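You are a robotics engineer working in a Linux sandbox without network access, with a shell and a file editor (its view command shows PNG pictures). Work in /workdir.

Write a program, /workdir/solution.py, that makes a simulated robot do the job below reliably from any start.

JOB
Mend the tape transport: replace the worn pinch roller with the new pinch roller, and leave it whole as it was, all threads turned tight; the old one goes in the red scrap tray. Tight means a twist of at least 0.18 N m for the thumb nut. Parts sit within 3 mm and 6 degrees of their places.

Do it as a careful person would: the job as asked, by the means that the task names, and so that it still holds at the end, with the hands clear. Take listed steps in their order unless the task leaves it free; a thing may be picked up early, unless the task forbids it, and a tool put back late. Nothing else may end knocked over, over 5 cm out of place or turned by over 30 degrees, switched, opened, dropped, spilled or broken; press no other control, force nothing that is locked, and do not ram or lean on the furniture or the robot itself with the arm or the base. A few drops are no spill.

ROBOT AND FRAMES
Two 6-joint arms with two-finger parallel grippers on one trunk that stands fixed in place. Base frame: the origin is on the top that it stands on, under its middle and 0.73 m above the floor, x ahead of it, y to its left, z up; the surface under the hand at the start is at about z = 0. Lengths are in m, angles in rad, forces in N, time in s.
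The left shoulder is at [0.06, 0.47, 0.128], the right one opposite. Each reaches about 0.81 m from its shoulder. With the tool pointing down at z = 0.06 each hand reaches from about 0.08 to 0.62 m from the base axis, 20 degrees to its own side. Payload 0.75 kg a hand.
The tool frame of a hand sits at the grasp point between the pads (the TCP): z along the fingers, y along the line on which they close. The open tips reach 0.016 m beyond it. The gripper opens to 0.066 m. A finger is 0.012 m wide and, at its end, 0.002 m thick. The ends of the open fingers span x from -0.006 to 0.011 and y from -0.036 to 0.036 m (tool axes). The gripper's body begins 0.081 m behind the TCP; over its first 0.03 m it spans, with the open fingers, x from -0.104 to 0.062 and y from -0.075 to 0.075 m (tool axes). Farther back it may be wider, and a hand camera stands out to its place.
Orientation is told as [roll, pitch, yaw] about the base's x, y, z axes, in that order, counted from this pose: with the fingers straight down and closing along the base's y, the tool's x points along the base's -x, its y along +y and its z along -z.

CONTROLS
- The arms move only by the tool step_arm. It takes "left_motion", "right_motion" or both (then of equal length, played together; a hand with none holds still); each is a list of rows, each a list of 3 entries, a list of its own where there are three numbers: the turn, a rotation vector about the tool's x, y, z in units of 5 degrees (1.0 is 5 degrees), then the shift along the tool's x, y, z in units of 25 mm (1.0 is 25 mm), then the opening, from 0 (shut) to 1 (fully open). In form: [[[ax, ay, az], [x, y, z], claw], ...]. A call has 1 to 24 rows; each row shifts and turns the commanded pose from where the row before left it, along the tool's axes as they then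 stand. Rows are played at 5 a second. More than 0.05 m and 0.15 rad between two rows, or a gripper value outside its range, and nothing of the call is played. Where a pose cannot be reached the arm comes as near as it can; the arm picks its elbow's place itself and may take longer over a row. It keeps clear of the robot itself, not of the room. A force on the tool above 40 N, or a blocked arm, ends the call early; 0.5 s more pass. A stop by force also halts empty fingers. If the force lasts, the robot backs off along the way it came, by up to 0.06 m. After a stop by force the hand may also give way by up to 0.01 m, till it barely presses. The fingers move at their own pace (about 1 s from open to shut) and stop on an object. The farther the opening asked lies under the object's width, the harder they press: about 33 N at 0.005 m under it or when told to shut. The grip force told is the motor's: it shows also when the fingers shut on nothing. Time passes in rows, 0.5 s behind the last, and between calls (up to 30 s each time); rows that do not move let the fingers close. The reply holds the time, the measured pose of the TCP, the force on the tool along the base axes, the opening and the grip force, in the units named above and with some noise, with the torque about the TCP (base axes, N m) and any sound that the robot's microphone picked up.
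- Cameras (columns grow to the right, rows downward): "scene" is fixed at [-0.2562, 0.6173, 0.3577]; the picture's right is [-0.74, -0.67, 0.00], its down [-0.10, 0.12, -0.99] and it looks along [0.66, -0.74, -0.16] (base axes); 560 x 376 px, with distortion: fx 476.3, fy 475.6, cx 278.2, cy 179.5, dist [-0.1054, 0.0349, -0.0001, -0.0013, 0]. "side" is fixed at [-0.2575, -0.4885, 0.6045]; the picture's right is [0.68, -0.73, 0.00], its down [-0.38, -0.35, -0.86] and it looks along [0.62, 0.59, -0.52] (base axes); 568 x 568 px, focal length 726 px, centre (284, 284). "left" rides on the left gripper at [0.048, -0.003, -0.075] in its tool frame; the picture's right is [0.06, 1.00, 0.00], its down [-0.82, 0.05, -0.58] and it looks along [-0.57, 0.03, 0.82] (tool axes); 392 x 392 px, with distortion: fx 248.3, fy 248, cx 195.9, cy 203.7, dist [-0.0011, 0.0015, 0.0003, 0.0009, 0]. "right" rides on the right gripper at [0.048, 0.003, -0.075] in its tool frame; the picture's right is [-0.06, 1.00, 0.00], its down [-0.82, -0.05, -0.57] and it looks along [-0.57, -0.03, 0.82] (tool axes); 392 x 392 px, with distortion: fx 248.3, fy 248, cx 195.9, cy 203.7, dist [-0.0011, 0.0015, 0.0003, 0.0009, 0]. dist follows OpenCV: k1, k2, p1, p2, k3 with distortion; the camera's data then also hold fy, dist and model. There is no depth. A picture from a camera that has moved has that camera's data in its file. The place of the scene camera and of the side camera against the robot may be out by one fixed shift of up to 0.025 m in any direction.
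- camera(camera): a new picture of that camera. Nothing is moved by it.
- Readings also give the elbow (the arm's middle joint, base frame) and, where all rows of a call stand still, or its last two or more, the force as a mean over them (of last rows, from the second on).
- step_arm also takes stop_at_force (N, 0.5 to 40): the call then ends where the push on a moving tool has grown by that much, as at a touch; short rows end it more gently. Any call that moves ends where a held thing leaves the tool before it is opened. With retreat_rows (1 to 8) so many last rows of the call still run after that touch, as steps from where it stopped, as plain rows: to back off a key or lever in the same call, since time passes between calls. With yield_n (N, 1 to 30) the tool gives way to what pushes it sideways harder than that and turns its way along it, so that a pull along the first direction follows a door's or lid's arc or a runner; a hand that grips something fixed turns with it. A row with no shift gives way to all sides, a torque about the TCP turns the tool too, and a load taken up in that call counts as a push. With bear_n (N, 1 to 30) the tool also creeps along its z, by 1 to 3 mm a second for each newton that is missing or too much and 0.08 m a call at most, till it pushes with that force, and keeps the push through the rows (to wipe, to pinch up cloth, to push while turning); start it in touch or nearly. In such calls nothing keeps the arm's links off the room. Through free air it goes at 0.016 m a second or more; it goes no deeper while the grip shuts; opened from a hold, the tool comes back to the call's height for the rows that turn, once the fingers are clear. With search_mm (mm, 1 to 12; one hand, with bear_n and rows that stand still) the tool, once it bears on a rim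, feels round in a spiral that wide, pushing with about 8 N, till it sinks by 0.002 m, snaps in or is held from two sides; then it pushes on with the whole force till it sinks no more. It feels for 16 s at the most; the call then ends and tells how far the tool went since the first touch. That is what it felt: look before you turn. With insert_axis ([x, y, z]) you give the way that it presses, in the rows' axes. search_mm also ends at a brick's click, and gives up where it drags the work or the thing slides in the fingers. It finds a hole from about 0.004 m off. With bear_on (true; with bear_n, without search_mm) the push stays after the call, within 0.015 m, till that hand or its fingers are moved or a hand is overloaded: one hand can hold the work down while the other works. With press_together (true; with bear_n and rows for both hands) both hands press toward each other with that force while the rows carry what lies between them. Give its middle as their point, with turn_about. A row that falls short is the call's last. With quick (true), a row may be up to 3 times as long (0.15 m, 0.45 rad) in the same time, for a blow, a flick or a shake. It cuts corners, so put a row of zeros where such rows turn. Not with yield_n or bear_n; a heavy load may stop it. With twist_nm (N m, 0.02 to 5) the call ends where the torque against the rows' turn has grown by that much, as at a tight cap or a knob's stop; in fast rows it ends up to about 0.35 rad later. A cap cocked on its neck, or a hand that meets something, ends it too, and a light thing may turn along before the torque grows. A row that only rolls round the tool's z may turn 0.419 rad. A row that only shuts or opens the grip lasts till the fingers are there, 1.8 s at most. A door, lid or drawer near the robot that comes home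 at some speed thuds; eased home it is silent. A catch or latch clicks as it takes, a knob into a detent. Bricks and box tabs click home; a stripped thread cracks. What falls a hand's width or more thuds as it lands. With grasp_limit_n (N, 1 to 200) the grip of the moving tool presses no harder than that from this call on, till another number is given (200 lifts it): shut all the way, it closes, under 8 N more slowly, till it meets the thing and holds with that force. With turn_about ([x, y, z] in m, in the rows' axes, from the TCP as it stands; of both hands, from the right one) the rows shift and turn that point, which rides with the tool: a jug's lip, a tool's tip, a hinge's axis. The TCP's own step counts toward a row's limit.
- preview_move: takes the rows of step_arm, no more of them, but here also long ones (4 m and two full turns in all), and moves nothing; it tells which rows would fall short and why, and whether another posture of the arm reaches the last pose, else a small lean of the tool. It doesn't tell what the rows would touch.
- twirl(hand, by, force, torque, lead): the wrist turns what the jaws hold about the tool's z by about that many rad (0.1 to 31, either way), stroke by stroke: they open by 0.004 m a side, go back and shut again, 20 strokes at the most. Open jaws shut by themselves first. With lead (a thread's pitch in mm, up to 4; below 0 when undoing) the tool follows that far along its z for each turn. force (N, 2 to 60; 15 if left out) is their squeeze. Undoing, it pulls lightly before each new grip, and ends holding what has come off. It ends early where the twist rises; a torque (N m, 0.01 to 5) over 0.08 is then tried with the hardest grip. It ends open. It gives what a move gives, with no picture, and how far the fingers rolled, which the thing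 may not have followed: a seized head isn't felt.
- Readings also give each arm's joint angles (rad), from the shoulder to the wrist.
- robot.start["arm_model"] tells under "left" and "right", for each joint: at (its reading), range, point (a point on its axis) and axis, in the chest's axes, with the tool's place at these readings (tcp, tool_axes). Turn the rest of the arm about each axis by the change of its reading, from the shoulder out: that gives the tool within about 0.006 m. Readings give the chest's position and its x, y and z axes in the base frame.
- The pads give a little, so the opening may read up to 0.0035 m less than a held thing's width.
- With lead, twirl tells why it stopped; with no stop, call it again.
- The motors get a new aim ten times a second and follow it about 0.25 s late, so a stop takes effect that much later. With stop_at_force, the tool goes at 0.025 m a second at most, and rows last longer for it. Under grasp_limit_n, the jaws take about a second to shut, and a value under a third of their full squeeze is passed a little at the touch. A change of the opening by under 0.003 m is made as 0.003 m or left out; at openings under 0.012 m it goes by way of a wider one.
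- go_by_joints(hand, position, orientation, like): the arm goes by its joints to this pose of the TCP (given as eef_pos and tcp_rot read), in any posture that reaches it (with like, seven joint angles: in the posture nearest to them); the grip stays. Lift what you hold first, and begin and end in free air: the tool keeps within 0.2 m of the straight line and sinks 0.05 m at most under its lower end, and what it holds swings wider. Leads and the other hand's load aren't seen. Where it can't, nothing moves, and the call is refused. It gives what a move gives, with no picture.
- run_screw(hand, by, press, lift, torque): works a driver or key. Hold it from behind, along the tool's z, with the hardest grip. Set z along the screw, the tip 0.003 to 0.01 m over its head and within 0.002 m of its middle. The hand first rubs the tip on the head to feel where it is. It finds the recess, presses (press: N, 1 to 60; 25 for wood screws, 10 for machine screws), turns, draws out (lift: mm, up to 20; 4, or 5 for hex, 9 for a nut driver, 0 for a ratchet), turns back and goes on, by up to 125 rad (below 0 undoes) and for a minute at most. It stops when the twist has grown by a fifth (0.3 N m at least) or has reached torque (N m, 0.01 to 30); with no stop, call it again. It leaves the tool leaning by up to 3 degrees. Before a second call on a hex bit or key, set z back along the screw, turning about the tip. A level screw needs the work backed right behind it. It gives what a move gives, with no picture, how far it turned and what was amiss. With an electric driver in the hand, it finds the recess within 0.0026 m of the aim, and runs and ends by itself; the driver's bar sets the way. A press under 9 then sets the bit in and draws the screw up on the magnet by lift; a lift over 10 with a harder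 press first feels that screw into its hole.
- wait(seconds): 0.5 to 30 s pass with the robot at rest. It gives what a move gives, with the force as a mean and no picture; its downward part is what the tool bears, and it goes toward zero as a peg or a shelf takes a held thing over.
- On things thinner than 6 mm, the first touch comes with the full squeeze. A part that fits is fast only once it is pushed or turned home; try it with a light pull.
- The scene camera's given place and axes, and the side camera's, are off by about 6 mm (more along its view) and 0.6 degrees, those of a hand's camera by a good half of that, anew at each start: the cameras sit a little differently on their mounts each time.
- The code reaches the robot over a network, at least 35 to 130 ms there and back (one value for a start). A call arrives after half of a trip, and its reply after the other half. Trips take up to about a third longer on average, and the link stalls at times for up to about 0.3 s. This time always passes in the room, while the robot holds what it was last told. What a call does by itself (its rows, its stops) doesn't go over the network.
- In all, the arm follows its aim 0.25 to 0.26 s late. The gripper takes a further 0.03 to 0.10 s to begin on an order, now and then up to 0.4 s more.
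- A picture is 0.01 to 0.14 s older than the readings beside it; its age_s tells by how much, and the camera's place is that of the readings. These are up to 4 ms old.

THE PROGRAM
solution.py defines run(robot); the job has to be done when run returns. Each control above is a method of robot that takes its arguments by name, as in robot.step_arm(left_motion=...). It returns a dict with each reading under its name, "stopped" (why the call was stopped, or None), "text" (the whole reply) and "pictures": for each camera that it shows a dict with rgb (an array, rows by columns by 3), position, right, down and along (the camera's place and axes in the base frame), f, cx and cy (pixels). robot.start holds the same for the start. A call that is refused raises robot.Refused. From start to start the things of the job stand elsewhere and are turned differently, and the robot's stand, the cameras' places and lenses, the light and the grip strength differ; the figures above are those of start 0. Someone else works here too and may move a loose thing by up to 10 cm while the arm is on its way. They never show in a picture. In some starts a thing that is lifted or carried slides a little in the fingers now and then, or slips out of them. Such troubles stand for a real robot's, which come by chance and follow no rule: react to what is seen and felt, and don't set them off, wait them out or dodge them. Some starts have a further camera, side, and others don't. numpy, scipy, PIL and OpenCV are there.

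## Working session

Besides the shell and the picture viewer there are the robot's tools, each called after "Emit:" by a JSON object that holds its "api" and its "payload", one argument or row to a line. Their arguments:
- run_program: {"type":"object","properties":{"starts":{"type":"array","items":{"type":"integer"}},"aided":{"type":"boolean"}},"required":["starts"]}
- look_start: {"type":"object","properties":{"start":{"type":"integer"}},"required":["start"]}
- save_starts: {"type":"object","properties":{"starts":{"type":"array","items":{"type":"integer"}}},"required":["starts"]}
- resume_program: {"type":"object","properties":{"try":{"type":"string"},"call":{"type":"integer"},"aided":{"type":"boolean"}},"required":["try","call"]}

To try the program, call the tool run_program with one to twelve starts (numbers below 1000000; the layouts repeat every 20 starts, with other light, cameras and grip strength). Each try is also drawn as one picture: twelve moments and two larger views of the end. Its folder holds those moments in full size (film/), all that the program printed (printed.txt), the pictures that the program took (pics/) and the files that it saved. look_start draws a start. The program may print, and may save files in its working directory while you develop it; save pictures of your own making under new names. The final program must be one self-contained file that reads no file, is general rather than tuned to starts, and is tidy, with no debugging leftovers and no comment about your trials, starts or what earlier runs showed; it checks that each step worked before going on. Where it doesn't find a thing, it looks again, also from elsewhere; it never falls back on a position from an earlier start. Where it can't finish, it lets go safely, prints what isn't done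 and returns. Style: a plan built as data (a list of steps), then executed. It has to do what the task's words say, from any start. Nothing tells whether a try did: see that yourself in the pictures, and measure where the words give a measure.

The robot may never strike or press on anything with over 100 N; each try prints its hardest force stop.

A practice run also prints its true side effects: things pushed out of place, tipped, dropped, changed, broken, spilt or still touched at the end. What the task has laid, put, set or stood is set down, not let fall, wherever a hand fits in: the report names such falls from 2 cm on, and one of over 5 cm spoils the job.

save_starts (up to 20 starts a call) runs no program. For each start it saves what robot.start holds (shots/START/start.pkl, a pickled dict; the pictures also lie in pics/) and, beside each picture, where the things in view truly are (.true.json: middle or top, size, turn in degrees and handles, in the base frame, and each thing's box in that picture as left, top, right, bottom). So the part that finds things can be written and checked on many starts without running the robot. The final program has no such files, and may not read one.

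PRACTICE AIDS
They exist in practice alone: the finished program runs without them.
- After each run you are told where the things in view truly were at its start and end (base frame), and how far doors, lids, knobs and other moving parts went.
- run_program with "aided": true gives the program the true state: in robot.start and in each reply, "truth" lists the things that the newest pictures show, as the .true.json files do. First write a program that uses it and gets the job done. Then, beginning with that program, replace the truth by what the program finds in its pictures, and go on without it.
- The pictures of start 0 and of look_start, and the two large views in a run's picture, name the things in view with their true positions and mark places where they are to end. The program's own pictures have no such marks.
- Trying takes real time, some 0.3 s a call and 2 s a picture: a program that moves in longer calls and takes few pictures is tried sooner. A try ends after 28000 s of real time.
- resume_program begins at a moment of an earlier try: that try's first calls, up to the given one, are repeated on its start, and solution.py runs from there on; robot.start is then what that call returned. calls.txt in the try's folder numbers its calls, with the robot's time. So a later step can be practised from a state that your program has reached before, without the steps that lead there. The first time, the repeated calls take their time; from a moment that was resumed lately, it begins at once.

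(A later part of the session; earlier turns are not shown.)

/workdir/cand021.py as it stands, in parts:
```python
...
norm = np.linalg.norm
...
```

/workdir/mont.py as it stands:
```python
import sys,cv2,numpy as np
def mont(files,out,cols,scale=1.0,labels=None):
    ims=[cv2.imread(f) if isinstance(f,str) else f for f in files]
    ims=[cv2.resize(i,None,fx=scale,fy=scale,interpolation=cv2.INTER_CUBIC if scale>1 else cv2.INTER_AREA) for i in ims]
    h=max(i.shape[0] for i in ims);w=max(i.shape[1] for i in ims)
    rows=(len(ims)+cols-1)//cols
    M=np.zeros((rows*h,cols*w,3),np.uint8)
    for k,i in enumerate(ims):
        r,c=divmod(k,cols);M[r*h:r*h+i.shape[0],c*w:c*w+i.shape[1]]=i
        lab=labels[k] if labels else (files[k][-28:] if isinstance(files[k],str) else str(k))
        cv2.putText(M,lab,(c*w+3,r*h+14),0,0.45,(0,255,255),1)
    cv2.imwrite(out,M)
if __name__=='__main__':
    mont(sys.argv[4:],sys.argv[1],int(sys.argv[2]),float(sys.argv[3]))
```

Emit:
{"api": "run_program", "payload": {
  "starts": [112,113,114,115,116,117,118,119,120,121,122,123]
}}

```text
start 112: the program ran to its end; ended at 1174 s after 869 calls; force stops 0; side effects: none; picture: runs/021_start112/film.png
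truly, at the start (base frame, m): tape guide middle [0.335, 0.172, 0.063], turned -90.0 degrees; tape guide middle [0.335, 0.008, 0.063], turned -90.0 degrees; new pinch roller middle [0.188, -0.161, 0.017], turned 64.0 degrees; roller cap middle [0.321, 0.062, 0.07], turned -90.0 degrees; head shield middle [0.335, 0.09, 0.088], turned -90.0 degrees; cover spacer middle [0.335, 0.172, 0.092], turned -90.0 degrees; head cover middle [0.335, 0.09, 0.105], turned -90.0 degrees; thumb nut middle [0.335, 0.172, 0.118], turned -90.0 degrees; thumb nut middle [0.335, 0.008, 0.118], turned -90.0 degrees; worn pinch roller middle [0.321, 0.062, 0.056], turned -90.0 degrees; scrap top [0.43, -0.175, 0.013], turned -90.0 degrees; tape transport middle [0.335, 0.09, 0.066], turned -90.0 degrees; tape transport work board middle [0.335, 0.09, 0.005], turned -90.0 degrees; red scrap tray middle [0.43, -0.175, 0.02], turned -90.0 degrees; tape transport leaflet middle [0.605, 0.09, 0.133], turned -90.0 degrees
truly, at the end (base frame, m): tape guide middle [0.331, 0.172, 0.063], turned -90.0 degrees; tape guide middle [0.331, 0.008, 0.063], turned -90.0 degrees; new pinch roller middle [0.317, 0.062, 0.056], turned 138.0 degrees; roller cap middle [0.317, 0.062, 0.07], turned -29.0 degrees; head shield middle [0.332, 0.089, 0.088], turned -90.0 degrees; cover spacer middle [0.331, 0.171, 0.092], turned -101.0 degrees; head cover middle [0.331, 0.091, 0.105], turned -90.0 degrees; thumb nut middle [0.331, 0.172, 0.118], turned 67.0 degrees; thumb nut middle [0.331, 0.008, 0.118], turned -94.0 degrees; worn pinch roller middle [0.432, -0.177, 0.021], turned -90.0 degrees; scrap top [0.43, -0.176, 0.013], turned -90.0 degrees; yellow choir t-shirt middle [0.28, -0.454, 0.033], its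 own corners (two of the hem, then the upper outer ends) [[0.214, -0.457, 0.002], [0.271, -0.459, 0.001], [0.308, -0.552, 0.001], [0.223, -0.376, 0.006]], the middle of its top edge [0.362, -0.46, 0.002], 20% lying open; red scrap tray middle [0.43, -0.176, 0.02], turned -90.0 degrees; tape transport middle [0.331, 0.09, 0.066], turned -90.0 degrees; tape transport work board middle [0.335, 0.089, 0.005], turned -90.0 degrees; tape transport leaflet middle [0.605, 0.09, 0.133], turned -90.0 degrees
The new pinch roller is in, the transport is whole and the worn roller lies in the scrap tray.

start 113: the program ran to its end; ended at 1069 s after 784 calls; force stops 0; side effects: none; picture: runs/021_start113/film.png
truly, at the start (base frame, m): tape guide middle [0.335, 0.172, 0.063], turned -90.0 degrees; tape guide middle [0.335, 0.008, 0.063], turned -90.0 degrees; new pinch roller middle [0.141, -0.127, 0.008], turned 67.0 degrees; roller cap middle [0.321, 0.062, 0.07], turned -90.0 degrees; head shield middle [0.335, 0.09, 0.088], turned -90.0 degrees; head cover middle [0.335, 0.09, 0.105], turned -90.0 degrees; thumb nut middle [0.335, 0.172, 0.118], turned -90.0 degrees; thumb nut middle [0.335, 0.008, 0.118], turned -90.0 degrees; worn pinch roller middle [0.321, 0.062, 0.056], turned -90.0 degrees; scrap top [0.286, -0.186, 0.013], turned -91.0 degrees; tape transport middle [0.335, 0.09, 0.066], turned -90.0 degrees; red scrap tray middle [0.286, -0.186, 0.02], turned -91.0 degrees; tape transport work board middle [0.335, 0.09, 0.005], turned -90.0 degrees; tape transport leaflet middle [0.605, 0.052, 0.133], turned -90.0 degrees
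truly, at the end (base frame, m): tape guide middle [0.333, 0.17, 0.063], turned -89.0 degrees; tape guide middle [0.335, 0.007, 0.063], turned -89.0 degrees; new pinch roller middle [0.321, 0.06, 0.056], turned 68.0 degrees; roller cap middle [0.321, 0.06, 0.07], turned -88.0 degrees; head shield middle [0.335, 0.089, 0.088], turned -89.0 degrees; head cover middle [0.335, 0.088, 0.105], turned -89.0 degrees; thumb nut middle [0.333, 0.17, 0.118], turned -118.0 degrees; thumb nut middle [0.335, 0.006, 0.118], turned -134.0 degrees; worn pinch roller middle [0.286, -0.188, 0.021], turned -91.0 degrees; scrap top [0.287, -0.187, 0.013], turned -91.0 degrees; yellow choir t-shirt middle [0.28, -0.454, 0.033], its own corners (two of the hem, then the upper outer ends) [[0.214, -0.457, 0.002], [0.27, -0.459, 0.001], [0.308, -0.553, 0.001], [0.222, -0.376, 0.006]], the middle of its top edge [0.362, -0.46, 0.002], 20% lying open; red scrap tray middle [0.287, -0.187, 0.02], turned -91.0 degrees; tape transport middle [0.334, 0.088, 0.066], turned -89.0 degrees; tape transport work board middle [0.336, 0.089, 0.005], turned -90.0 degrees
put_on shield: the shield does not go on
The new pinch roller is in, the transport is whole and the worn roller lies in the scrap tray.

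start 114: the program ran to its end; ended at 1284 s after 1001 calls; force stops 0; side effects: none; picture: runs/021_start114/film.png
truly, at the start (base frame, m): tape guide middle [0.335, 0.172, 0.063], turned -90.0 degrees; tape guide middle [0.335, 0.008, 0.063], turned -90.0 degrees; new pinch roller middle [0.264, -0.2, 0.017], turned 72.0 degrees; roller cap middle [0.321, 0.062, 0.07], turned -90.0 degrees; head shield middle [0.335, 0.09, 0.088], turned -90.0 degrees; head cover middle [0.335, 0.09, 0.105], turned -90.0 degrees; thumb nut middle [0.335, 0.172, 0.118], turned -90.0 degrees; thumb nut middle [0.335, 0.008, 0.118], turned -90.0 degrees; worn pinch roller middle [0.321, 0.062, 0.056], turned -90.0 degrees; scrap top [0.43, -0.175, 0.013], turned -90.0 degrees; tape transport middle [0.335, 0.09, 0.066], turned -90.0 degrees; red scrap tray middle [0.43, -0.175, 0.02], turned -90.0 degrees; tape transport work board middle [0.335, 0.09, 0.005], turned -90.0 degrees; tape transport leaflet middle [0.605, 0.09, 0.133], turned -90.0 degrees; yellow choir t-shirt middle [0.28, -0.454, 0.033], its own corners (two of the hem, then the upper outer ends) [[0.214, -0.457, 0.002], [0.27, -0.459, 0.001], [0.308, -0.553, 0.001], [0.222, -0.376, 0.006]], the middle of its top edge [0.362, -0.46, 0.002], 20% lying open
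truly, at the end (base frame, m): tape guide middle [0.334, 0.171, 0.063], turned -92.0 degrees; tape guide middle [0.336, 0.006, 0.063], turned -90.0 degrees; new pinch roller middle [0.321, 0.06, 0.056], turned 75.0 degrees; roller cap middle [0.321, 0.06, 0.07], turned -92.0 degrees; head shield middle [0.336, 0.089, 0.088], turned -89.0 degrees; head cover middle [0.335, 0.088, 0.105], turned -89.0 degrees; thumb nut middle [0.334, 0.17, 0.118], turned -110.0 degrees; thumb nut middle [0.336, 0.006, 0.118], turned -120.0 degrees; worn pinch roller middle [0.43, -0.176, 0.021], turned -90.0 degrees; scrap top [0.431, -0.177, 0.013], turned -90.0 degrees; yellow choir t-shirt middle [0.28, -0.454, 0.033], its own corners (two of the hem, then the upper outer ends) [[0.214, -0.457, 0.002], [0.27, -0.459, 0.001], [0.308, -0.553, 0.001], [0.222, -0.376, 0.006]], the middle of its top edge [0.362, -0.46, 0.002], 20% lying open; red scrap tray middle [0.431, -0.177, 0.02], turned -90.0 degrees; tape transport middle [0.335, 0.088, 0.066], turned -89.0 degrees; tape transport work board middle [0.336, 0.088, 0.005], turned -90.0 degrees; orange record cloth middle [0.278, 0.613, 0.02], its own corners [[0.265, 0.605, 0.001], [0.205, 0.541, 0.006], [0.345, 0.55, 0.001], [0.32, 0.688, 0.001]], 29% lying open; tape transport leaflet middle [0.605, 0.09, 0.133], turned -90.0 degrees
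truly, parts that move: brown master box left lid wing turns from 90 (shut) to 0 (open) degrees: 0 at the start, 0 to 0 on the way, 0 at the end
The new pinch roller is in, the transport is whole and the worn roller lies in the scrap tray.

start 115: the program ran to its end; ended at 1216 s after 855 calls; force stops 0; side effects: none; picture: runs/021_start115/film.png
truly, at the start (base frame, m): tape guide middle [0.335, 0.172, 0.063], turned -90.0 degrees; tape guide middle [0.335, 0.008, 0.063], turned -90.0 degrees; new pinch roller middle [0.268, -0.133, 0.017], turned 142.0 degrees; roller cap middle [0.321, 0.062, 0.07], turned -90.0 degrees; head shield middle [0.335, 0.09, 0.088], turned -90.0 degrees; cover spacer middle [0.335, 0.172, 0.092], turned -90.0 degrees; head cover middle [0.335, 0.09, 0.105], turned -90.0 degrees; thumb nut middle [0.335, 0.172, 0.118], turned -90.0 degrees; thumb nut middle [0.335, 0.008, 0.118], turned -90.0 degrees; worn pinch roller middle [0.321, 0.062, 0.056], turned -90.0 degrees; scrap top [0.43, -0.175, 0.013], turned -90.0 degrees; tape transport middle [0.335, 0.09, 0.066], turned -90.0 degrees; red scrap tray middle [0.43, -0.175, 0.02], turned -90.0 degrees; tape transport work board middle [0.335, 0.09, 0.005], turned -90.0 degrees; tape transport leaflet middle [0.605, 0.09, 0.133], turned -90.0 degrees; yellow choir t-shirt middle [0.28, -0.454, 0.033], its own corners (two of the hem, then the upper outer ends) [[0.214, -0.457, 0.002], [0.27, -0.459, 0.001], [0.308, -0.553, 0.001], [0.222, -0.376, 0.006]], the middle of its top edge [0.362, -0.46, 0.002], 20% lying open
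truly, at the end (base frame, m): tape guide middle [0.333, 0.172, 0.063], turned -91.0 degrees; tape guide middle [0.33, 0.008, 0.063], turned -91.0 degrees; new pinch roller middle [0.317, 0.062, 0.056], turned 123.0 degrees; roller cap middle [0.317, 0.062, 0.07], turned -90.0 degrees; head shield middle [0.332, 0.091, 0.088], turned -91.0 degrees; cover spacer middle [0.334, 0.172, 0.092], turned -91.0 degrees; head cover middle [0.332, 0.091, 0.105], turned -91.0 degrees; thumb nut middle [0.333, 0.172, 0.118], turned -91.0 degrees; thumb nut middle [0.33, 0.008, 0.118], turned 162.0 degrees; worn pinch roller middle [0.431, -0.18, 0.021], turned -90.0 degrees; scrap top [0.429, -0.179, 0.013], turned -90.0 degrees; yellow choir t-shirt middle [0.28, -0.454, 0.033], its own corners (two of the hem, then the upper outer ends) [[0.214, -0.457, 0.002], [0.27, -0.459, 0.001], [0.308, -0.553, 0.001], [0.222, -0.376, 0.006]], the middle of its top edge [0.362, -0.46, 0.002], 20% lying open; red scrap tray middle [0.429, -0.179, 0.02], turned -90.0 degrees; tape transport middle [0.332, 0.09, 0.066], turned -91.0 degrees; tape transport work board middle [0.335, 0.09, 0.005], turned -90.0 degrees; orange record cloth middle [0.278, 0.613, 0.02], its own corners [[0.265, 0.605, 0.001], [0.205, 0.541, 0.006], [0.345, 0.55, 0.001], [0.32, 0.688, 0.001]], 29% lying open
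put_on new roller: the new roller is not where it was
The new pinch roller is in, the transport is whole and the worn roller lies in the scrap tray.

start 116: the program ran to its end; ended at 1123 s after 765 calls; force stops 0; side effects: none; picture: runs/021_start116/film.png
truly, at the start (base frame, m): tape guide middle [0.335, 0.172, 0.063], turned -90.0 degrees; tape guide middle [0.335, 0.008, 0.063], turned -90.0 degrees; new pinch roller middle [0.211, -0.123, 0.017], turned -77.0 degrees; roller cap middle [0.321, 0.062, 0.07], turned -90.0 degrees; head shield middle [0.335, 0.09, 0.088], turned -90.0 degrees; cover spacer middle [0.335, 0.008, 0.092], turned -90.0 degrees; head cover middle [0.335, 0.09, 0.105], turned -90.0 degrees; thumb nut middle [0.335, 0.172, 0.118], turned -90.0 degrees; thumb nut middle [0.335, 0.008, 0.118], turned -90.0 degrees; worn pinch roller middle [0.321, 0.062, 0.056], turned -90.0 degrees; scrap top [0.352, -0.13, 0.013], turned 31.0 degrees; tape transport middle [0.335, 0.09, 0.066], turned -90.0 degrees; red scrap tray middle [0.352, -0.13, 0.02], turned 31.0 degrees; tape transport work board middle [0.335, 0.09, 0.005], turned -90.0 degrees; tape transport leaflet middle [0.605, 0.09, 0.133], turned -90.0 degrees
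truly, at the end (base frame, m): tape guide middle [0.333, 0.172, 0.063], turned -89.0 degrees; tape guide middle [0.335, 0.008, 0.063], turned -89.0 degrees; new pinch roller middle [0.32, 0.062, 0.056], turned -109.0 degrees; roller cap middle [0.32, 0.062, 0.07], turned -165.0 degrees; head shield middle [0.334, 0.09, 0.088], turned -89.0 degrees; cover spacer middle [0.335, 0.009, 0.092], turned -107.0 degrees; head cover middle [0.334, 0.091, 0.105], turned -89.0 degrees; thumb nut middle [0.333, 0.172, 0.118], turned -87.0 degrees; thumb nut middle [0.335, 0.008, 0.118], turned 69.0 degrees; worn pinch roller middle [0.353, -0.132, 0.021], turned -90.0 degrees; scrap top [0.352, -0.13, 0.013], turned 31.0 degrees; yellow choir t-shirt middle [0.28, -0.454, 0.033], its own corners (two of the hem, then the upper outer ends) [[0.214, -0.457, 0.002], [0.27, -0.459, 0.001], [0.308, -0.553, 0.001], [0.222, -0.376, 0.006]], the middle of its top edge [0.362, -0.46, 0.002], 20% lying open; red scrap tray middle [0.352, -0.13, 0.02], turned 31.0 degrees; tape transport middle [0.334, 0.09, 0.066], turned -89.0 degrees; tape transport work board middle [0.335, 0.09, 0.005], turned -90.0 degrees; orange record cloth middle [0.278, 0.613, 0.02], its own corners [[0.265, 0.605, 0.001], [0.205, 0.541, 0.006], [0.345, 0.55, 0.001], [0.32, 0.688, 0.001]], 29% lying open
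put_on new roller: the new roller is not where it was
The new pinch roller is in, the transport is whole and the worn roller lies in the scrap tray.

start 117: the program ran to its end; ended at 1073 s after 770 calls; force stops 0; side effects: none; picture: runs/021_start117/film.png
truly, at the start (base frame, m): tape guide middle [0.335, 0.172, 0.063], turned -90.0 degrees; tape guide middle [0.335, 0.008, 0.063], turned -90.0 degrees; new pinch roller middle [0.268, -0.105, 0.017], turned -17.0 degrees; roller cap middle [0.321, 0.062, 0.07], turned -90.0 degrees; head shield middle [0.335, 0.09, 0.088], turned -90.0 degrees; cover spacer middle [0.335, 0.008, 0.092], turned -90.0 degrees; head cover middle [0.335, 0.09, 0.105], turned -90.0 degrees; thumb nut middle [0.335, 0.172, 0.118], turned -90.0 degrees; thumb nut middle [0.335, 0.008, 0.118], turned -90.0 degrees; worn pinch roller middle [0.321, 0.062, 0.056], turned -90.0 degrees; scrap top [0.43, -0.175, 0.013], turned -90.0 degrees; tape transport middle [0.335, 0.09, 0.066], turned -90.0 degrees; red scrap tray middle [0.43, -0.175, 0.02], turned -90.0 degrees; tape transport work board middle [0.335, 0.09, 0.005], turned -90.0 degrees; tape transport leaflet middle [0.605, 0.09, 0.133], turned -90.0 degrees
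truly, at the end (base frame, m): tape guide middle [0.333, 0.172, 0.063], turned -91.0 degrees; tape guide middle [0.332, 0.008, 0.063], turned -91.0 degrees; new pinch roller middle [0.318, 0.062, 0.056], turned -16.0 degrees; roller cap middle [0.318, 0.063, 0.07], turned -93.0 degrees; head shield middle [0.332, 0.091, 0.088], turned -91.0 degrees; cover spacer middle [0.331, 0.009, 0.092], turned -89.0 degrees; head cover middle [0.332, 0.09, 0.105], turned -90.0 degrees; thumb nut middle [0.333, 0.172, 0.118], turned -149.0 degrees; thumb nut middle [0.331, 0.009, 0.118], turned -89.0 degrees; worn pinch roller middle [0.432, -0.175, 0.021], turned -90.0 degrees; scrap top [0.43, -0.175, 0.013], turned -90.0 degrees; yellow choir t-shirt middle [0.28, -0.454, 0.033], its own corners (two of the hem, then the upper outer ends) [[0.214, -0.457, 0.002], [0.27, -0.459, 0.001], [0.308, -0.553, 0.001], [0.222, -0.376, 0.006]], the middle of its top edge [0.362, -0.46, 0.002], 20% lying open; red scrap tray middle [0.43, -0.175, 0.02], turned -90.0 degrees; tape transport middle [0.332, 0.091, 0.066], turned -91.0 degrees; tape transport work board middle [0.335, 0.09, 0.005], turned -90.0 degrees; orange record cloth middle [0.278, 0.613, 0.02], its own corners [[0.265, 0.605, 0.001], [0.205, 0.541, 0.006], [0.345, 0.55, 0.001], [0.32, 0.688, 0.001]], 29% lying open
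The new pinch roller is in, the transport is whole and the worn roller lies in the scrap tray.

start 118: the program ran to its end; ended at 1206 s after 809 calls; force stops 0; side effects: none; picture: runs/021_start118/film.png
truly, at the start (base frame, m): tape guide middle [0.335, 0.122, 0.063], turned -90.0 degrees; tape guide middle [0.335, -0.042, 0.063], turned -90.0 degrees; new pinch roller middle [0.166, -0.184, 0.014], turned -12.0 degrees; roller cap middle [0.321, 0.012, 0.07], turned -90.0 degrees; head shield middle [0.335, 0.04, 0.088], turned -90.0 degrees; head cover middle [0.335, 0.04, 0.105], turned -90.0 degrees; thumb nut middle [0.335, 0.122, 0.118], turned -90.0 degrees; thumb nut middle [0.335, -0.042, 0.118], turned -90.0 degrees; worn pinch roller middle [0.321, 0.012, 0.056], turned -90.0 degrees; scrap top [0.293, -0.203, 0.013], turned -1.0 degrees; red scrap tray middle [0.293, -0.203, 0.02], turned -1.0 degrees; tape transport middle [0.335, 0.04, 0.066], turned -90.0 degrees; tape transport work board middle [0.335, 0.04, 0.005], turned -90.0 degrees; tape transport leaflet middle [0.605, 0.04, 0.133], turned -90.0 degrees; yellow choir t-shirt middle [0.28, -0.504, 0.033], its own corners (two of the hem, then the upper outer ends) [[0.214, -0.507, 0.002], [0.27, -0.509, 0.001], [0.308, -0.603, 0.001], [0.222, -0.426, 0.006]], the middle of its top edge [0.362, -0.51, 0.002], 20% lying open
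truly, at the end (base frame, m): tape guide middle [0.334, 0.119, 0.063], turned -92.0 degrees; tape guide middle [0.328, -0.044, 0.063], turned -91.0 degrees; new pinch roller middle [0.316, 0.01, 0.056], turned -15.0 degrees; roller cap middle [0.316, 0.01, 0.07], turned 110.0 degrees; head shield middle [0.331, 0.038, 0.088], turned -92.0 degrees; head cover middle [0.332, 0.038, 0.105], turned -92.0 degrees; thumb nut middle [0.334, 0.12, 0.118], turned -120.0 degrees; thumb nut middle [0.328, -0.044, 0.118], turned 145.0 degrees; worn pinch roller middle [0.294, -0.205, 0.021], turned -92.0 degrees; scrap top [0.293, -0.204, 0.013], turned -1.0 degrees; red scrap tray middle [0.293, -0.204, 0.02], turned -1.0 degrees; yellow choir t-shirt middle [0.28, -0.504, 0.033], its own corners (two of the hem, then the upper outer ends) [[0.214, -0.507, 0.002], [0.27, -0.509, 0.001], [0.308, -0.603, 0.001], [0.222, -0.426, 0.006]], the middle of its top edge [0.362, -0.51, 0.002], 20% lying open; orange record cloth middle [0.278, 0.563, 0.02], its own corners [[0.265, 0.555, 0.001], [0.205, 0.491, 0.006], [0.345, 0.5, 0.001], [0.32, 0.638, 0.001]], 29% lying open; tape transport middle [0.331, 0.038, 0.066], turned -92.0 degrees; tape transport work board middle [0.335, 0.039, 0.005], turned -90.0 degrees
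start_nut right nut: the thread did not take the right nut
start_nut right nut: the right nut slipped out of the fingers
start_nut right nut: the thread did not take the right nut
start_nut right nut: the right nut slipped out of the fingers
The new pinch roller is in, the transport is whole and the worn roller lies in the scrap tray.

start 119: the program ran to its end; ended at 1069 s after 737 calls; force stops 0; side effects: none; picture: runs/021_start119/film.png
truly, at the start (base frame, m): tape guide middle [0.335, 0.172, 0.063], turned -90.0 degrees; tape guide middle [0.335, 0.008, 0.063], turned -90.0 degrees; new pinch roller middle [0.117, -0.1, 0.008], turned -142.0 degrees; roller cap middle [0.321, 0.062, 0.07], turned -90.0 degrees; head shield middle [0.335, 0.09, 0.088], turned -90.0 degrees; head cover middle [0.335, 0.09, 0.105], turned -90.0 degrees; thumb nut middle [0.335, 0.172, 0.118], turned -90.0 degrees; thumb nut middle [0.335, 0.008, 0.118], turned -90.0 degrees; worn pinch roller middle [0.321, 0.062, 0.056], turned -90.0 degrees; scrap top [0.43, -0.175, 0.013], turned -90.0 degrees; tape transport middle [0.335, 0.09, 0.066], turned -90.0 degrees; tape transport work board middle [0.335, 0.09, 0.005], turned -90.0 degrees; red scrap tray middle [0.43, -0.175, 0.02], turned -90.0 degrees; tape transport leaflet middle [0.606, 0.094, 0.133], turned -90.0 degrees
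truly, at the end (base frame, m): tape guide middle [0.334, 0.173, 0.063], turned -90.0 degrees; tape guide middle [0.332, 0.009, 0.063], turned -91.0 degrees; new pinch roller middle [0.318, 0.064, 0.056], turned 140.0 degrees; roller cap middle [0.319, 0.063, 0.07], turned -25.0 degrees; head shield middle [0.333, 0.092, 0.088], turned -90.0 degrees; head cover middle [0.333, 0.09, 0.105], turned -90.0 degrees; thumb nut middle [0.333, 0.173, 0.118], turned -144.0 degrees; thumb nut middle [0.332, 0.009, 0.118], turned -88.0 degrees; worn pinch roller middle [0.433, -0.177, 0.021], turned -90.0 degrees; scrap top [0.43, -0.175, 0.013], turned -90.0 degrees; yellow choir t-shirt middle [0.28, -0.454, 0.033], its own corners (two of the hem, then the upper outer ends) [[0.214, -0.457, 0.002], [0.27, -0.459, 0.001], [0.308, -0.553, 0.001], [0.222, -0.376, 0.006]], the middle of its top edge [0.362, -0.46, 0.002], 20% lying open; red scrap tray middle [0.43, -0.175, 0.02], turned -90.0 degrees; tape transport middle [0.333, 0.091, 0.066], turned -90.0 degrees; tape transport work board middle [0.335, 0.09, 0.005], turned -90.0 degrees; orange record cloth middle [0.278, 0.613, 0.02], its own corners [[0.265, 0.605, 0.001], [0.205, 0.541, 0.006], [0.345, 0.55, 0.001], [0.32, 0.688, 0.001]], 29% lying open; tape transport leaflet middle [0.606, 0.094, 0.133], turned -90.0 degrees
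put_on new roller: the new roller is not where it was
The new pinch roller is in, the transport is whole and the worn roller lies in the scrap tray.

start 120: the program ran to its end; ended at 1351 s after 1034 calls; force stops 0; side effects: none; picture: runs/021_start120/film.png
truly, at the start (base frame, m): tape guide middle [0.335, 0.172, 0.063], turned -90.0 degrees; tape guide middle [0.335, 0.008, 0.063], turned -90.0 degrees; new pinch roller middle [0.246, -0.205, 0.017], turned -21.0 degrees; roller cap middle [0.321, 0.062, 0.07], turned -90.0 degrees; head shield middle [0.335, 0.09, 0.088], turned -90.0 degrees; cover spacer middle [0.335, 0.172, 0.092], turned -90.0 degrees; head cover middle [0.335, 0.09, 0.105], turned -90.0 degrees; thumb nut middle [0.335, 0.172, 0.118], turned -90.0 degrees; thumb nut middle [0.335, 0.008, 0.118], turned -90.0 degrees; worn pinch roller middle [0.321, 0.062, 0.056], turned -90.0 degrees; scrap top [0.43, -0.175, 0.013], turned -90.0 degrees; tape transport middle [0.335, 0.09, 0.066], turned -90.0 degrees; tape transport work board middle [0.335, 0.09, 0.005], turned -90.0 degrees; red scrap tray middle [0.43, -0.175, 0.02], turned -90.0 degrees; tape transport leaflet middle [0.605, 0.09, 0.133], turned -90.0 degrees; yellow choir t-shirt middle [0.28, -0.454, 0.033], its own corners (two of the hem, then the upper outer ends) [[0.214, -0.457, 0.002], [0.27, -0.459, 0.001], [0.308, -0.553, 0.001], [0.222, -0.376, 0.006]], the middle of its top edge [0.362, -0.46, 0.002], 20% lying open
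truly, at the end (base frame, m): tape guide middle [0.333, 0.174, 0.063], turned -91.0 degrees; tape guide middle [0.331, 0.009, 0.063], turned -91.0 degrees; new pinch roller middle [0.317, 0.064, 0.056], turned -18.0 degrees; roller cap middle [0.317, 0.064, 0.07], turned -91.0 degrees; head shield middle [0.332, 0.091, 0.088], turned -91.0 degrees; cover spacer middle [0.333, 0.173, 0.092], turned -91.0 degrees; head cover middle [0.332, 0.091, 0.105], turned -90.0 degrees; thumb nut middle [0.333, 0.173, 0.118], turned -113.0 degrees; thumb nut middle [0.33, 0.009, 0.118], turned -91.0 degrees; worn pinch roller middle [0.43, -0.175, 0.021], turned -91.0 degrees; scrap top [0.43, -0.175, 0.013], turned -90.0 degrees; yellow choir t-shirt middle [0.28, -0.454, 0.033], its own corners (two of the hem, then the upper outer ends) [[0.214, -0.457, 0.002], [0.27, -0.459, 0.001], [0.308, -0.553, 0.001], [0.222, -0.376, 0.006]], the middle of its top edge [0.362, -0.46, 0.002], 20% lying open; tape transport middle [0.331, 0.091, 0.066], turned -91.0 degrees; red scrap tray middle [0.43, -0.175, 0.02], turned -90.0 degrees; tape transport work board middle [0.335, 0.09, 0.005], turned -90.0 degrees; tape transport leaflet middle [0.605, 0.09, 0.133], turned -90.0 degrees
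put_on right spacer: the right spacer does not go on
The new pinch roller is in, the transport is whole and the worn roller lies in the scrap tray.

start 121: the program ran to its end; ended at 1208 s after 896 calls; force stops 1, the hardest at 48 N; side effects: none; picture: runs/021_start121/film.png
truly, at the start (base frame, m): tape guide middle [0.335, 0.172, 0.063], turned -90.0 degrees; tape guide middle [0.335, 0.008, 0.063], turned -90.0 degrees; new pinch roller middle [0.23, -0.085, 0.017], turned -164.0 degrees; roller cap middle [0.321, 0.062, 0.07], turned -90.0 degrees; head shield middle [0.335, 0.09, 0.088], turned -90.0 degrees; cover spacer middle [0.335, 0.172, 0.092], turned -90.0 degrees; cover spacer middle [0.335, 0.008, 0.092], turned -90.0 degrees; head cover middle [0.335, 0.09, 0.105], turned -90.0 degrees; thumb nut middle [0.335, 0.172, 0.118], turned -90.0 degrees; thumb nut middle [0.335, 0.008, 0.118], turned -90.0 degrees; worn pinch roller middle [0.321, 0.062, 0.056], turned -90.0 degrees; scrap top [0.43, -0.175, 0.013], turned -90.0 degrees; tape transport middle [0.335, 0.09, 0.066], turned -90.0 degrees; tape transport work board middle [0.335, 0.09, 0.005], turned -90.0 degrees; red scrap tray middle [0.43, -0.175, 0.02], turned -90.0 degrees; tape transport leaflet middle [0.605, 0.09, 0.133], turned -90.0 degrees
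truly, at the end (base frame, m): tape guide middle [0.334, 0.172, 0.063], turned -91.0 degrees; tape guide middle [0.331, 0.008, 0.063], turned -91.0 degrees; new pinch roller middle [0.318, 0.062, 0.056], turned -164.0 degrees; roller cap middle [0.318, 0.062, 0.07], turned -91.0 degrees; head shield middle [0.333, 0.09, 0.088], turned -91.0 degrees; cover spacer middle [0.334, 0.171, 0.092], turned -90.0 degrees; cover spacer middle [0.332, 0.007, 0.092], turned -91.0 degrees; head cover middle [0.333, 0.089, 0.105], turned -91.0 degrees; thumb nut middle [0.334, 0.172, 0.118], turned -105.0 degrees; thumb nut middle [0.331, 0.008, 0.118], turned -83.0 degrees; worn pinch roller middle [0.43, -0.176, 0.021], turned -90.0 degrees; scrap top [0.43, -0.175, 0.013], turned -90.0 degrees; yellow choir t-shirt middle [0.28, -0.454, 0.033], its own corners (two of the hem, then the upper outer ends) [[0.214, -0.457, 0.002], [0.27, -0.459, 0.001], [0.308, -0.553, 0.001], [0.222, -0.376, 0.006]], the middle of its top edge [0.362, -0.46, 0.002], 20% lying open; red scrap tray middle [0.43, -0.175, 0.02], turned -90.0 degrees; tape transport middle [0.333, 0.09, 0.066], turned -91.0 degrees; tape transport work board middle [0.335, 0.09, 0.005], turned -90.0 degrees
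push_home cap: the left arm was hindered: stopped in row 2 (left hand): the force on the tool passed its limit at 48 N (the readings are from after the stop); the commanded pose is now the measured one
The new pinch roller is in, the transport is whole and the worn roller lies in the scrap tray.

start 122: the program ran to its end; ended at 1250 s after 778 calls; force stops 0; side effects: none; picture: runs/021_start122/film.png
truly, at the start (base frame, m): tape guide middle [0.335, 0.122, 0.063], turned -90.0 degrees; tape guide middle [0.335, -0.042, 0.063], turned -90.0 degrees; new pinch roller middle [0.259, -0.247, 0.017], turned -58.0 degrees; roller cap middle [0.321, 0.012, 0.07], turned -90.0 degrees; head shield middle [0.335, 0.04, 0.088], turned -90.0 degrees; cover spacer middle [0.335, -0.042, 0.092], turned -90.0 degrees; head cover middle [0.335, 0.04, 0.105], turned -90.0 degrees; thumb nut middle [0.335, 0.122, 0.118], turned -90.0 degrees; thumb nut middle [0.335, -0.042, 0.118], turned -90.0 degrees; worn pinch roller middle [0.321, 0.012, 0.056], turned -90.0 degrees; scrap top [0.43, -0.225, 0.013], turned -90.0 degrees; tape transport middle [0.335, 0.04, 0.066], turned -90.0 degrees; tape transport work board middle [0.335, 0.04, 0.005], turned -90.0 degrees; red scrap tray middle [0.43, -0.225, 0.02], turned -90.0 degrees; tape transport leaflet middle [0.605, 0.04, 0.133], turned -90.0 degrees
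truly, at the end (base frame, m): tape guide middle [0.336, 0.122, 0.063], turned -90.0 degrees; tape guide middle [0.335, -0.042, 0.063], turned -90.0 degrees; new pinch roller middle [0.321, 0.012, 0.056], turned -58.0 degrees; roller cap middle [0.321, 0.012, 0.07], turned -102.0 degrees; head shield middle [0.336, 0.04, 0.088], turned -90.0 degrees; cover spacer middle [0.335, -0.042, 0.092], turned -91.0 degrees; head cover middle [0.336, 0.04, 0.105], turned -90.0 degrees; thumb nut middle [0.336, 0.122, 0.118], turned -112.0 degrees; thumb nut middle [0.335, -0.042, 0.118], turned -63.0 degrees; worn pinch roller middle [0.432, -0.225, 0.021], turned -91.0 degrees; scrap top [0.431, -0.225, 0.013], turned -90.0 degrees; yellow choir t-shirt middle [0.28, -0.504, 0.033], its own corners (two of the hem, then the upper outer ends) [[0.214, -0.507, 0.002], [0.27, -0.509, 0.001], [0.308, -0.603, 0.001], [0.222, -0.426, 0.006]], the middle of its top edge [0.362, -0.51, 0.002], 20% lying open; red scrap tray middle [0.431, -0.225, 0.02], turned -90.0 degrees; orange record cloth middle [0.278, 0.563, 0.02], its own corners [[0.265, 0.555, 0.001], [0.205, 0.491, 0.006], [0.345, 0.5, 0.001], [0.32, 0.638, 0.001]], 29% lying open; tape transport middle [0.335, 0.04, 0.066], turned -90.0 degrees; tape transport work board middle [0.336, 0.04, 0.005], turned -90.0 degrees
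lay_aside right nut: the right nut slipped out of the fingers
The new pinch roller is in, the transport is whole and the worn roller lies in the scrap tray.

start 123: the program ran to its end; ended at 1260 s after 1018 calls; force stops 0; side effects: none; picture: runs/021_start123/film.png
truly, at the start (base frame, m): tape guide middle [0.335, 0.172, 0.063], turned -90.0 degrees; tape guide middle [0.335, 0.008, 0.063], turned -90.0 degrees; new pinch roller middle [0.273, -0.177, 0.017], turned -34.0 degrees; roller cap middle [0.321, 0.062, 0.07], turned -90.0 degrees; head shield middle [0.335, 0.09, 0.088], turned -90.0 degrees; head cover middle [0.335, 0.09, 0.105], turned -90.0 degrees; thumb nut middle [0.335, 0.172, 0.118], turned -90.0 degrees; thumb nut middle [0.335, 0.008, 0.118], turned -90.0 degrees; worn pinch roller middle [0.321, 0.062, 0.056], turned -90.0 degrees; scrap top [0.43, -0.175, 0.013], turned -90.0 degrees; tape transport middle [0.335, 0.09, 0.066], turned -90.0 degrees; tape transport work board middle [0.335, 0.09, 0.005], turned -90.0 degrees; red scrap tray middle [0.43, -0.175, 0.02], turned -90.0 degrees; tape transport leaflet middle [0.605, 0.09, 0.133], turned -90.0 degrees
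truly, at the end (base frame, m): tape guide middle [0.334, 0.172, 0.063], turned -90.0 degrees; tape guide middle [0.334, 0.008, 0.063], turned -90.0 degrees; new pinch roller middle [0.32, 0.062, 0.056], turned -41.0 degrees; roller cap middle [0.32, 0.062, 0.07], turned -90.0 degrees; head shield middle [0.335, 0.091, 0.088], turned -90.0 degrees; head cover middle [0.334, 0.089, 0.105], turned -90.0 degrees; thumb nut middle [0.334, 0.172, 0.118], turned -118.0 degrees; thumb nut middle [0.335, 0.008, 0.118], turned 164.0 degrees; worn pinch roller middle [0.431, -0.176, 0.021], turned -81.0 degrees; scrap top [0.43, -0.175, 0.013], turned -90.0 degrees; yellow choir t-shirt middle [0.28, -0.454, 0.033], its own corners (two of the hem, then the upper outer ends) [[0.214, -0.457, 0.002], [0.27, -0.459, 0.001], [0.308, -0.553, 0.001], [0.222, -0.376, 0.006]], the middle of its top edge [0.362, -0.46, 0.002], 20% lying open; tape transport middle [0.334, 0.09, 0.066], turned -90.0 degrees; red scrap tray middle [0.43, -0.175, 0.02], turned -90.0 degrees; tape transport work board middle [0.335, 0.09, 0.005], turned -90.0 degrees; orange record cloth middle [0.278, 0.613, 0.02], its own corners [[0.265, 0.605, 0.001], [0.205, 0.541, 0.006], [0.345, 0.55, 0.001], [0.32, 0.688, 0.001]], 29% lying open; tape transport leaflet middle [0.605, 0.09, 0.133], turned -90.0 degrees
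The new pinch roller is in, the transport is whole and the worn roller lies in the scrap tray.
```

```bash
cd /workdir; cp cand021.py final021.py; cat pic2.py; ls runs/021_start118 runs/021_start118/pics | head -20; head -5 runs/021_start118/calls.txt | cut -c1-250; cat runs/021_start118/printed.txt
python3 - <<'EOF'
import numpy as np
# deck x,y,yaw ; roller ; cap ; shield ; cover ; nuts (from the run's report, mm)
R={112:((331,90,-90),(317,62),(317,62),(332,89),(331,91),(331,172),(331,8)),
113:((334,88,-89),(321,60),(321,60),(335,89),(335,88),(333,170),(335,6)),
114:((335,88,-89),(321,60),(321,60),(336,89),(335,88),(334,170),(336,6)),
115:((332,90,-91),(317,62),(317,62),(332,91),(332,91),(333,172),(330,8)),
116:((334,90,-89),(320,62),(320,62),(334,90),(334,91),(333,172),(335,8)),
117:((332,91,-91),(318,62),(318,63),(332,91),(332,90),(333,172),(331,9)),
118:((331,38,-92),(316,10),(316,10),(331,38),(332,38),(334,120),(328,-44)),
119:((333,91,-90),(318,64),(319,63),(333,92),(333,90),(333,173),(332,9)),
120:((331,91,-91),(317,64),(317,64),(332,91),(332,91),(333,173),(330,9)),
121:((333,90,-91),(318,62),(318,62),(333,90),(333,89),(334,172),(331,8)),
122:((335,40,-90),(321,12),(321,12),(336,40),(336,40),(336,122),(335,-42)),
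123:((334,90,-90),(320,62),(320,62),(335,91),(334,89),(334,172),(335,8))}
S=[(-14,-28),(-14,-28),(0,0),(0,0),(0,82),(0,-82)]
for s,(d,*P) in R.items():
    a=np.radians(d[2]+90);M=np.array([[np.cos(a),-np.sin(a)],[np.sin(a),np.cos(a)]])
    print(s,'max off seat %.1f mm'%max(np.linalg.norm(np.array(p)-d[:2]-M@q) for p,q in zip(P,S)))
EOF
```

```text
"python3 pic2.py RUN cols scale t0 t1 [every]: the program's own pictures between two robot times"
import sys,glob,cv2,numpy as np,os
from mont import mont
run,cols,k,t0,t1=sys.argv[1],int(sys.argv[2]),float(sys.argv[3]),float(sys.argv[4]),float(sys.argv[5]);ev=int(sys.argv[6]) if len(sys.argv)>6 else 1
C=[l.split() for l in open('runs/%s/calls.txt'%run) if l[0].isdigit()];C=[c for c in C if c[3]=='camera']
P=[p for p in sorted(glob.glob('runs/%s/pics/*.png'%run),key=lambda p:int(os.path.basename(p).split('_')[0])) if not os.path.basename(p).startswith('000')]
print(len(C),len(P));ims=[];lab=[]
for c,p in [x for x in zip(C,P) if t0<=float(x[0][1])<=t1][::ev]:
    ims.append(np.uint8(255*(cv2.imread(p)[::-1,::-1]/255.)**.75));lab.append('%s t%s'%(os.path.basename(p)[:5],c[1]))
mont(ims,'v/a.png',cols,k,lab)
runs/021_start118:
calls.txt
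film
film.png
pics
printed.txt
solution.py

runs/021_start118/pics:
000_left.json
000_left.png
000_right.json
000_right.png
000_scene.json
000_scene.png
000_side.json
000_side.png
001_left.json
001_left.png
005_right.json
1 0.1 s camera
2 7.6 s step_arm
3 10.0 s step_arm
4 10.1 s camera
5 14.6 s step_arm
start_nut right nut: the thread did not take the right nut
start_nut right nut: the right nut slipped out of the fingers
start_nut right nut: the thread did not take the right nut
start_nut right nut: the right nut slipped out of the fingers
The new pinch roller is in, the transport is whole and the worn roller lies in the scrap tray.
112 max off seat 1.4 mm
113 max off seat 1.4 mm
114 max off seat 1.4 mm
115 max off seat 1.0 mm
116 max off seat 1.0 mm
117 max off seat 1.3 mm
118 max off seat 1.0 mm
119 max off seat 1.4 mm
120 max off seat 1.0 mm
121 max off seat 1.0 mm
122 max off seat 1.0 mm
123 max off seat 1.4 mm
```

View /workdir/runs/021_start118/film.png

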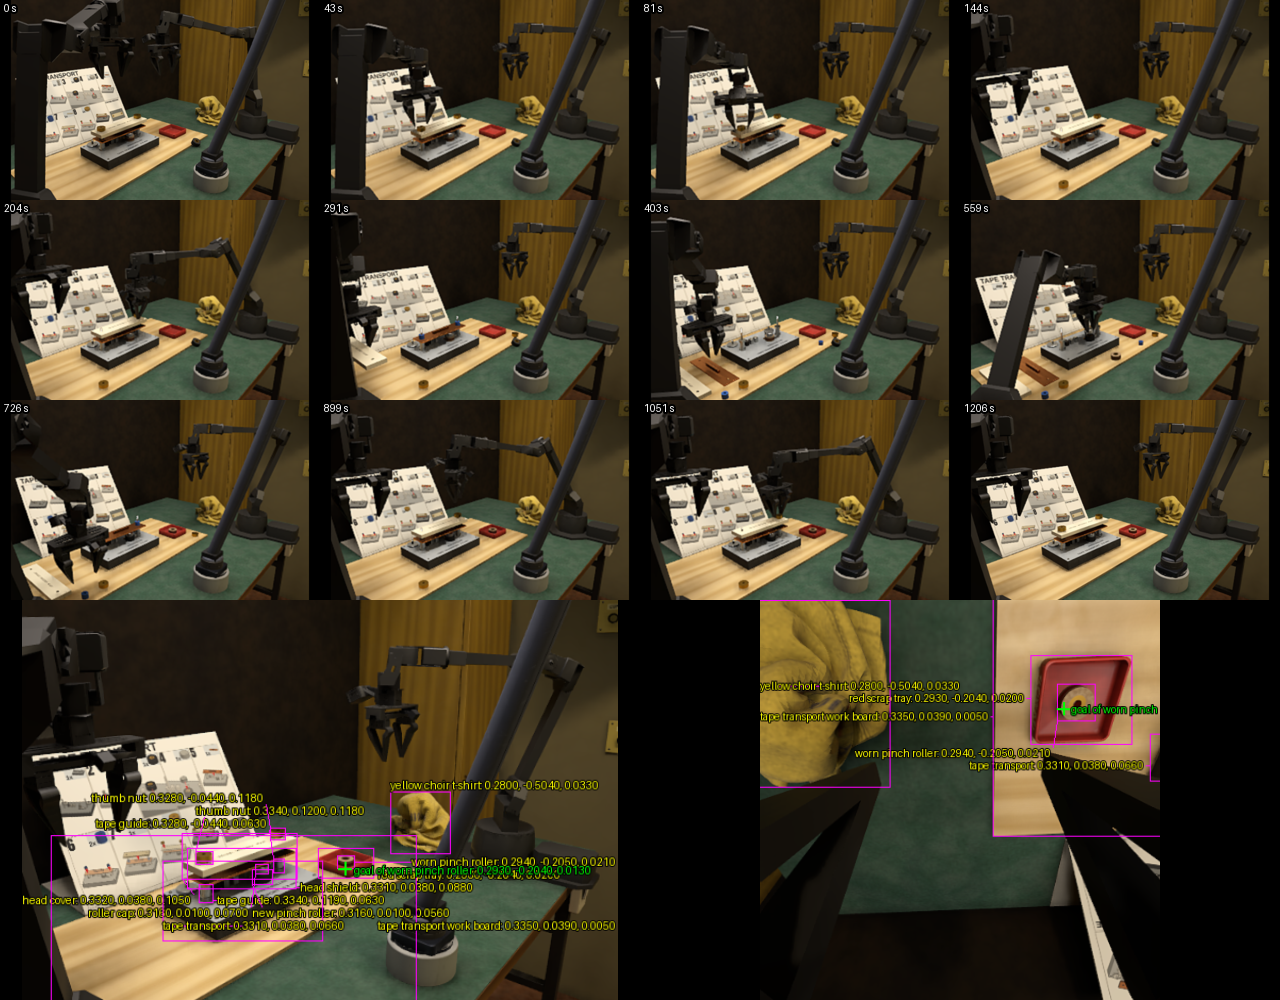

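```bash
cd /workdir; python3 pic2.py 021_start118 8 0.5 825 975; awk '$2>820 && $2<980 {printf "%s:%s:%s ", $1,$2,substr($4,1,1)}' runs/021_start118/calls.txt; grep -v -E 'step_arm$|camera$' runs/021_start118/calls.txt | head; grep -v -E 'step_arm$|camera$' runs/021_start121/calls.txt | head
```

```text
195 195
568:823.5:s 569:826.1:s 570:826.2:c 571:827.8:s 572:827.9:c 573:829.0:s 574:830.8:s 575:830.9:c 576:832.0:s 577:832.7:s 578:833.9:s 579:836.1:s 580:836.2:c 581:841.8:s 582:843.8:s 583:843.9:c 584:846.0:s 585:846.1:c 586:847.2:s 587:848.0:s 588:848.8:s 589:850.4:s 590:850.5:c 591:852.0:s 592:852.1:c 593:855.5:s 594:855.6:c 595:856.6:s 596:857.4:s 597:858.2:s 598:859.0:s 599:863.0:s 600:867.4:s 601:867.5:c 602:868.6:s 603:869.5:s 604:870.3:s 605:871.0:s 606:875.0:s 607:876.2:s 608:877.2:s 609:878.2:s 610:879.2:s 611:881.0:s 612:882.2:s 613:883.4:s 614:883.5:c 615:886.1:s 616:886.2:c 617:894.6:s 618:894.7:c 619:899.1:s 620:899.2:c 621:903.6:s 622:903.7:c 623:918.4:s 624:920.6:s 625:920.7:c 626:921.9:s 627:922.7:s 628:924.5:s 629:924.6:c 630:925.5:s 631:926.3:s 632:927.2:s 633:928.0:s 634:928.8:s 635:929.6:s 636:933.4:s 637:933.5:c 638:934.6:s 639:935.4:s 640:936.2:s 641:940.4:s 642:944.8:s 643:944.9:c 644:945.8:s 645:946.6:s 646:947.4:s 647:948.2:s 648:949.0:s 649:949.8:s 650:953.8:s 651:955.0:s 652:956.0:s 653:957.0:s 654:958.7:s 655:959.9:s 656:961.1:s 657:961.2:c 658:966.9:s 659:971.9:s 660:972.0:c 
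```

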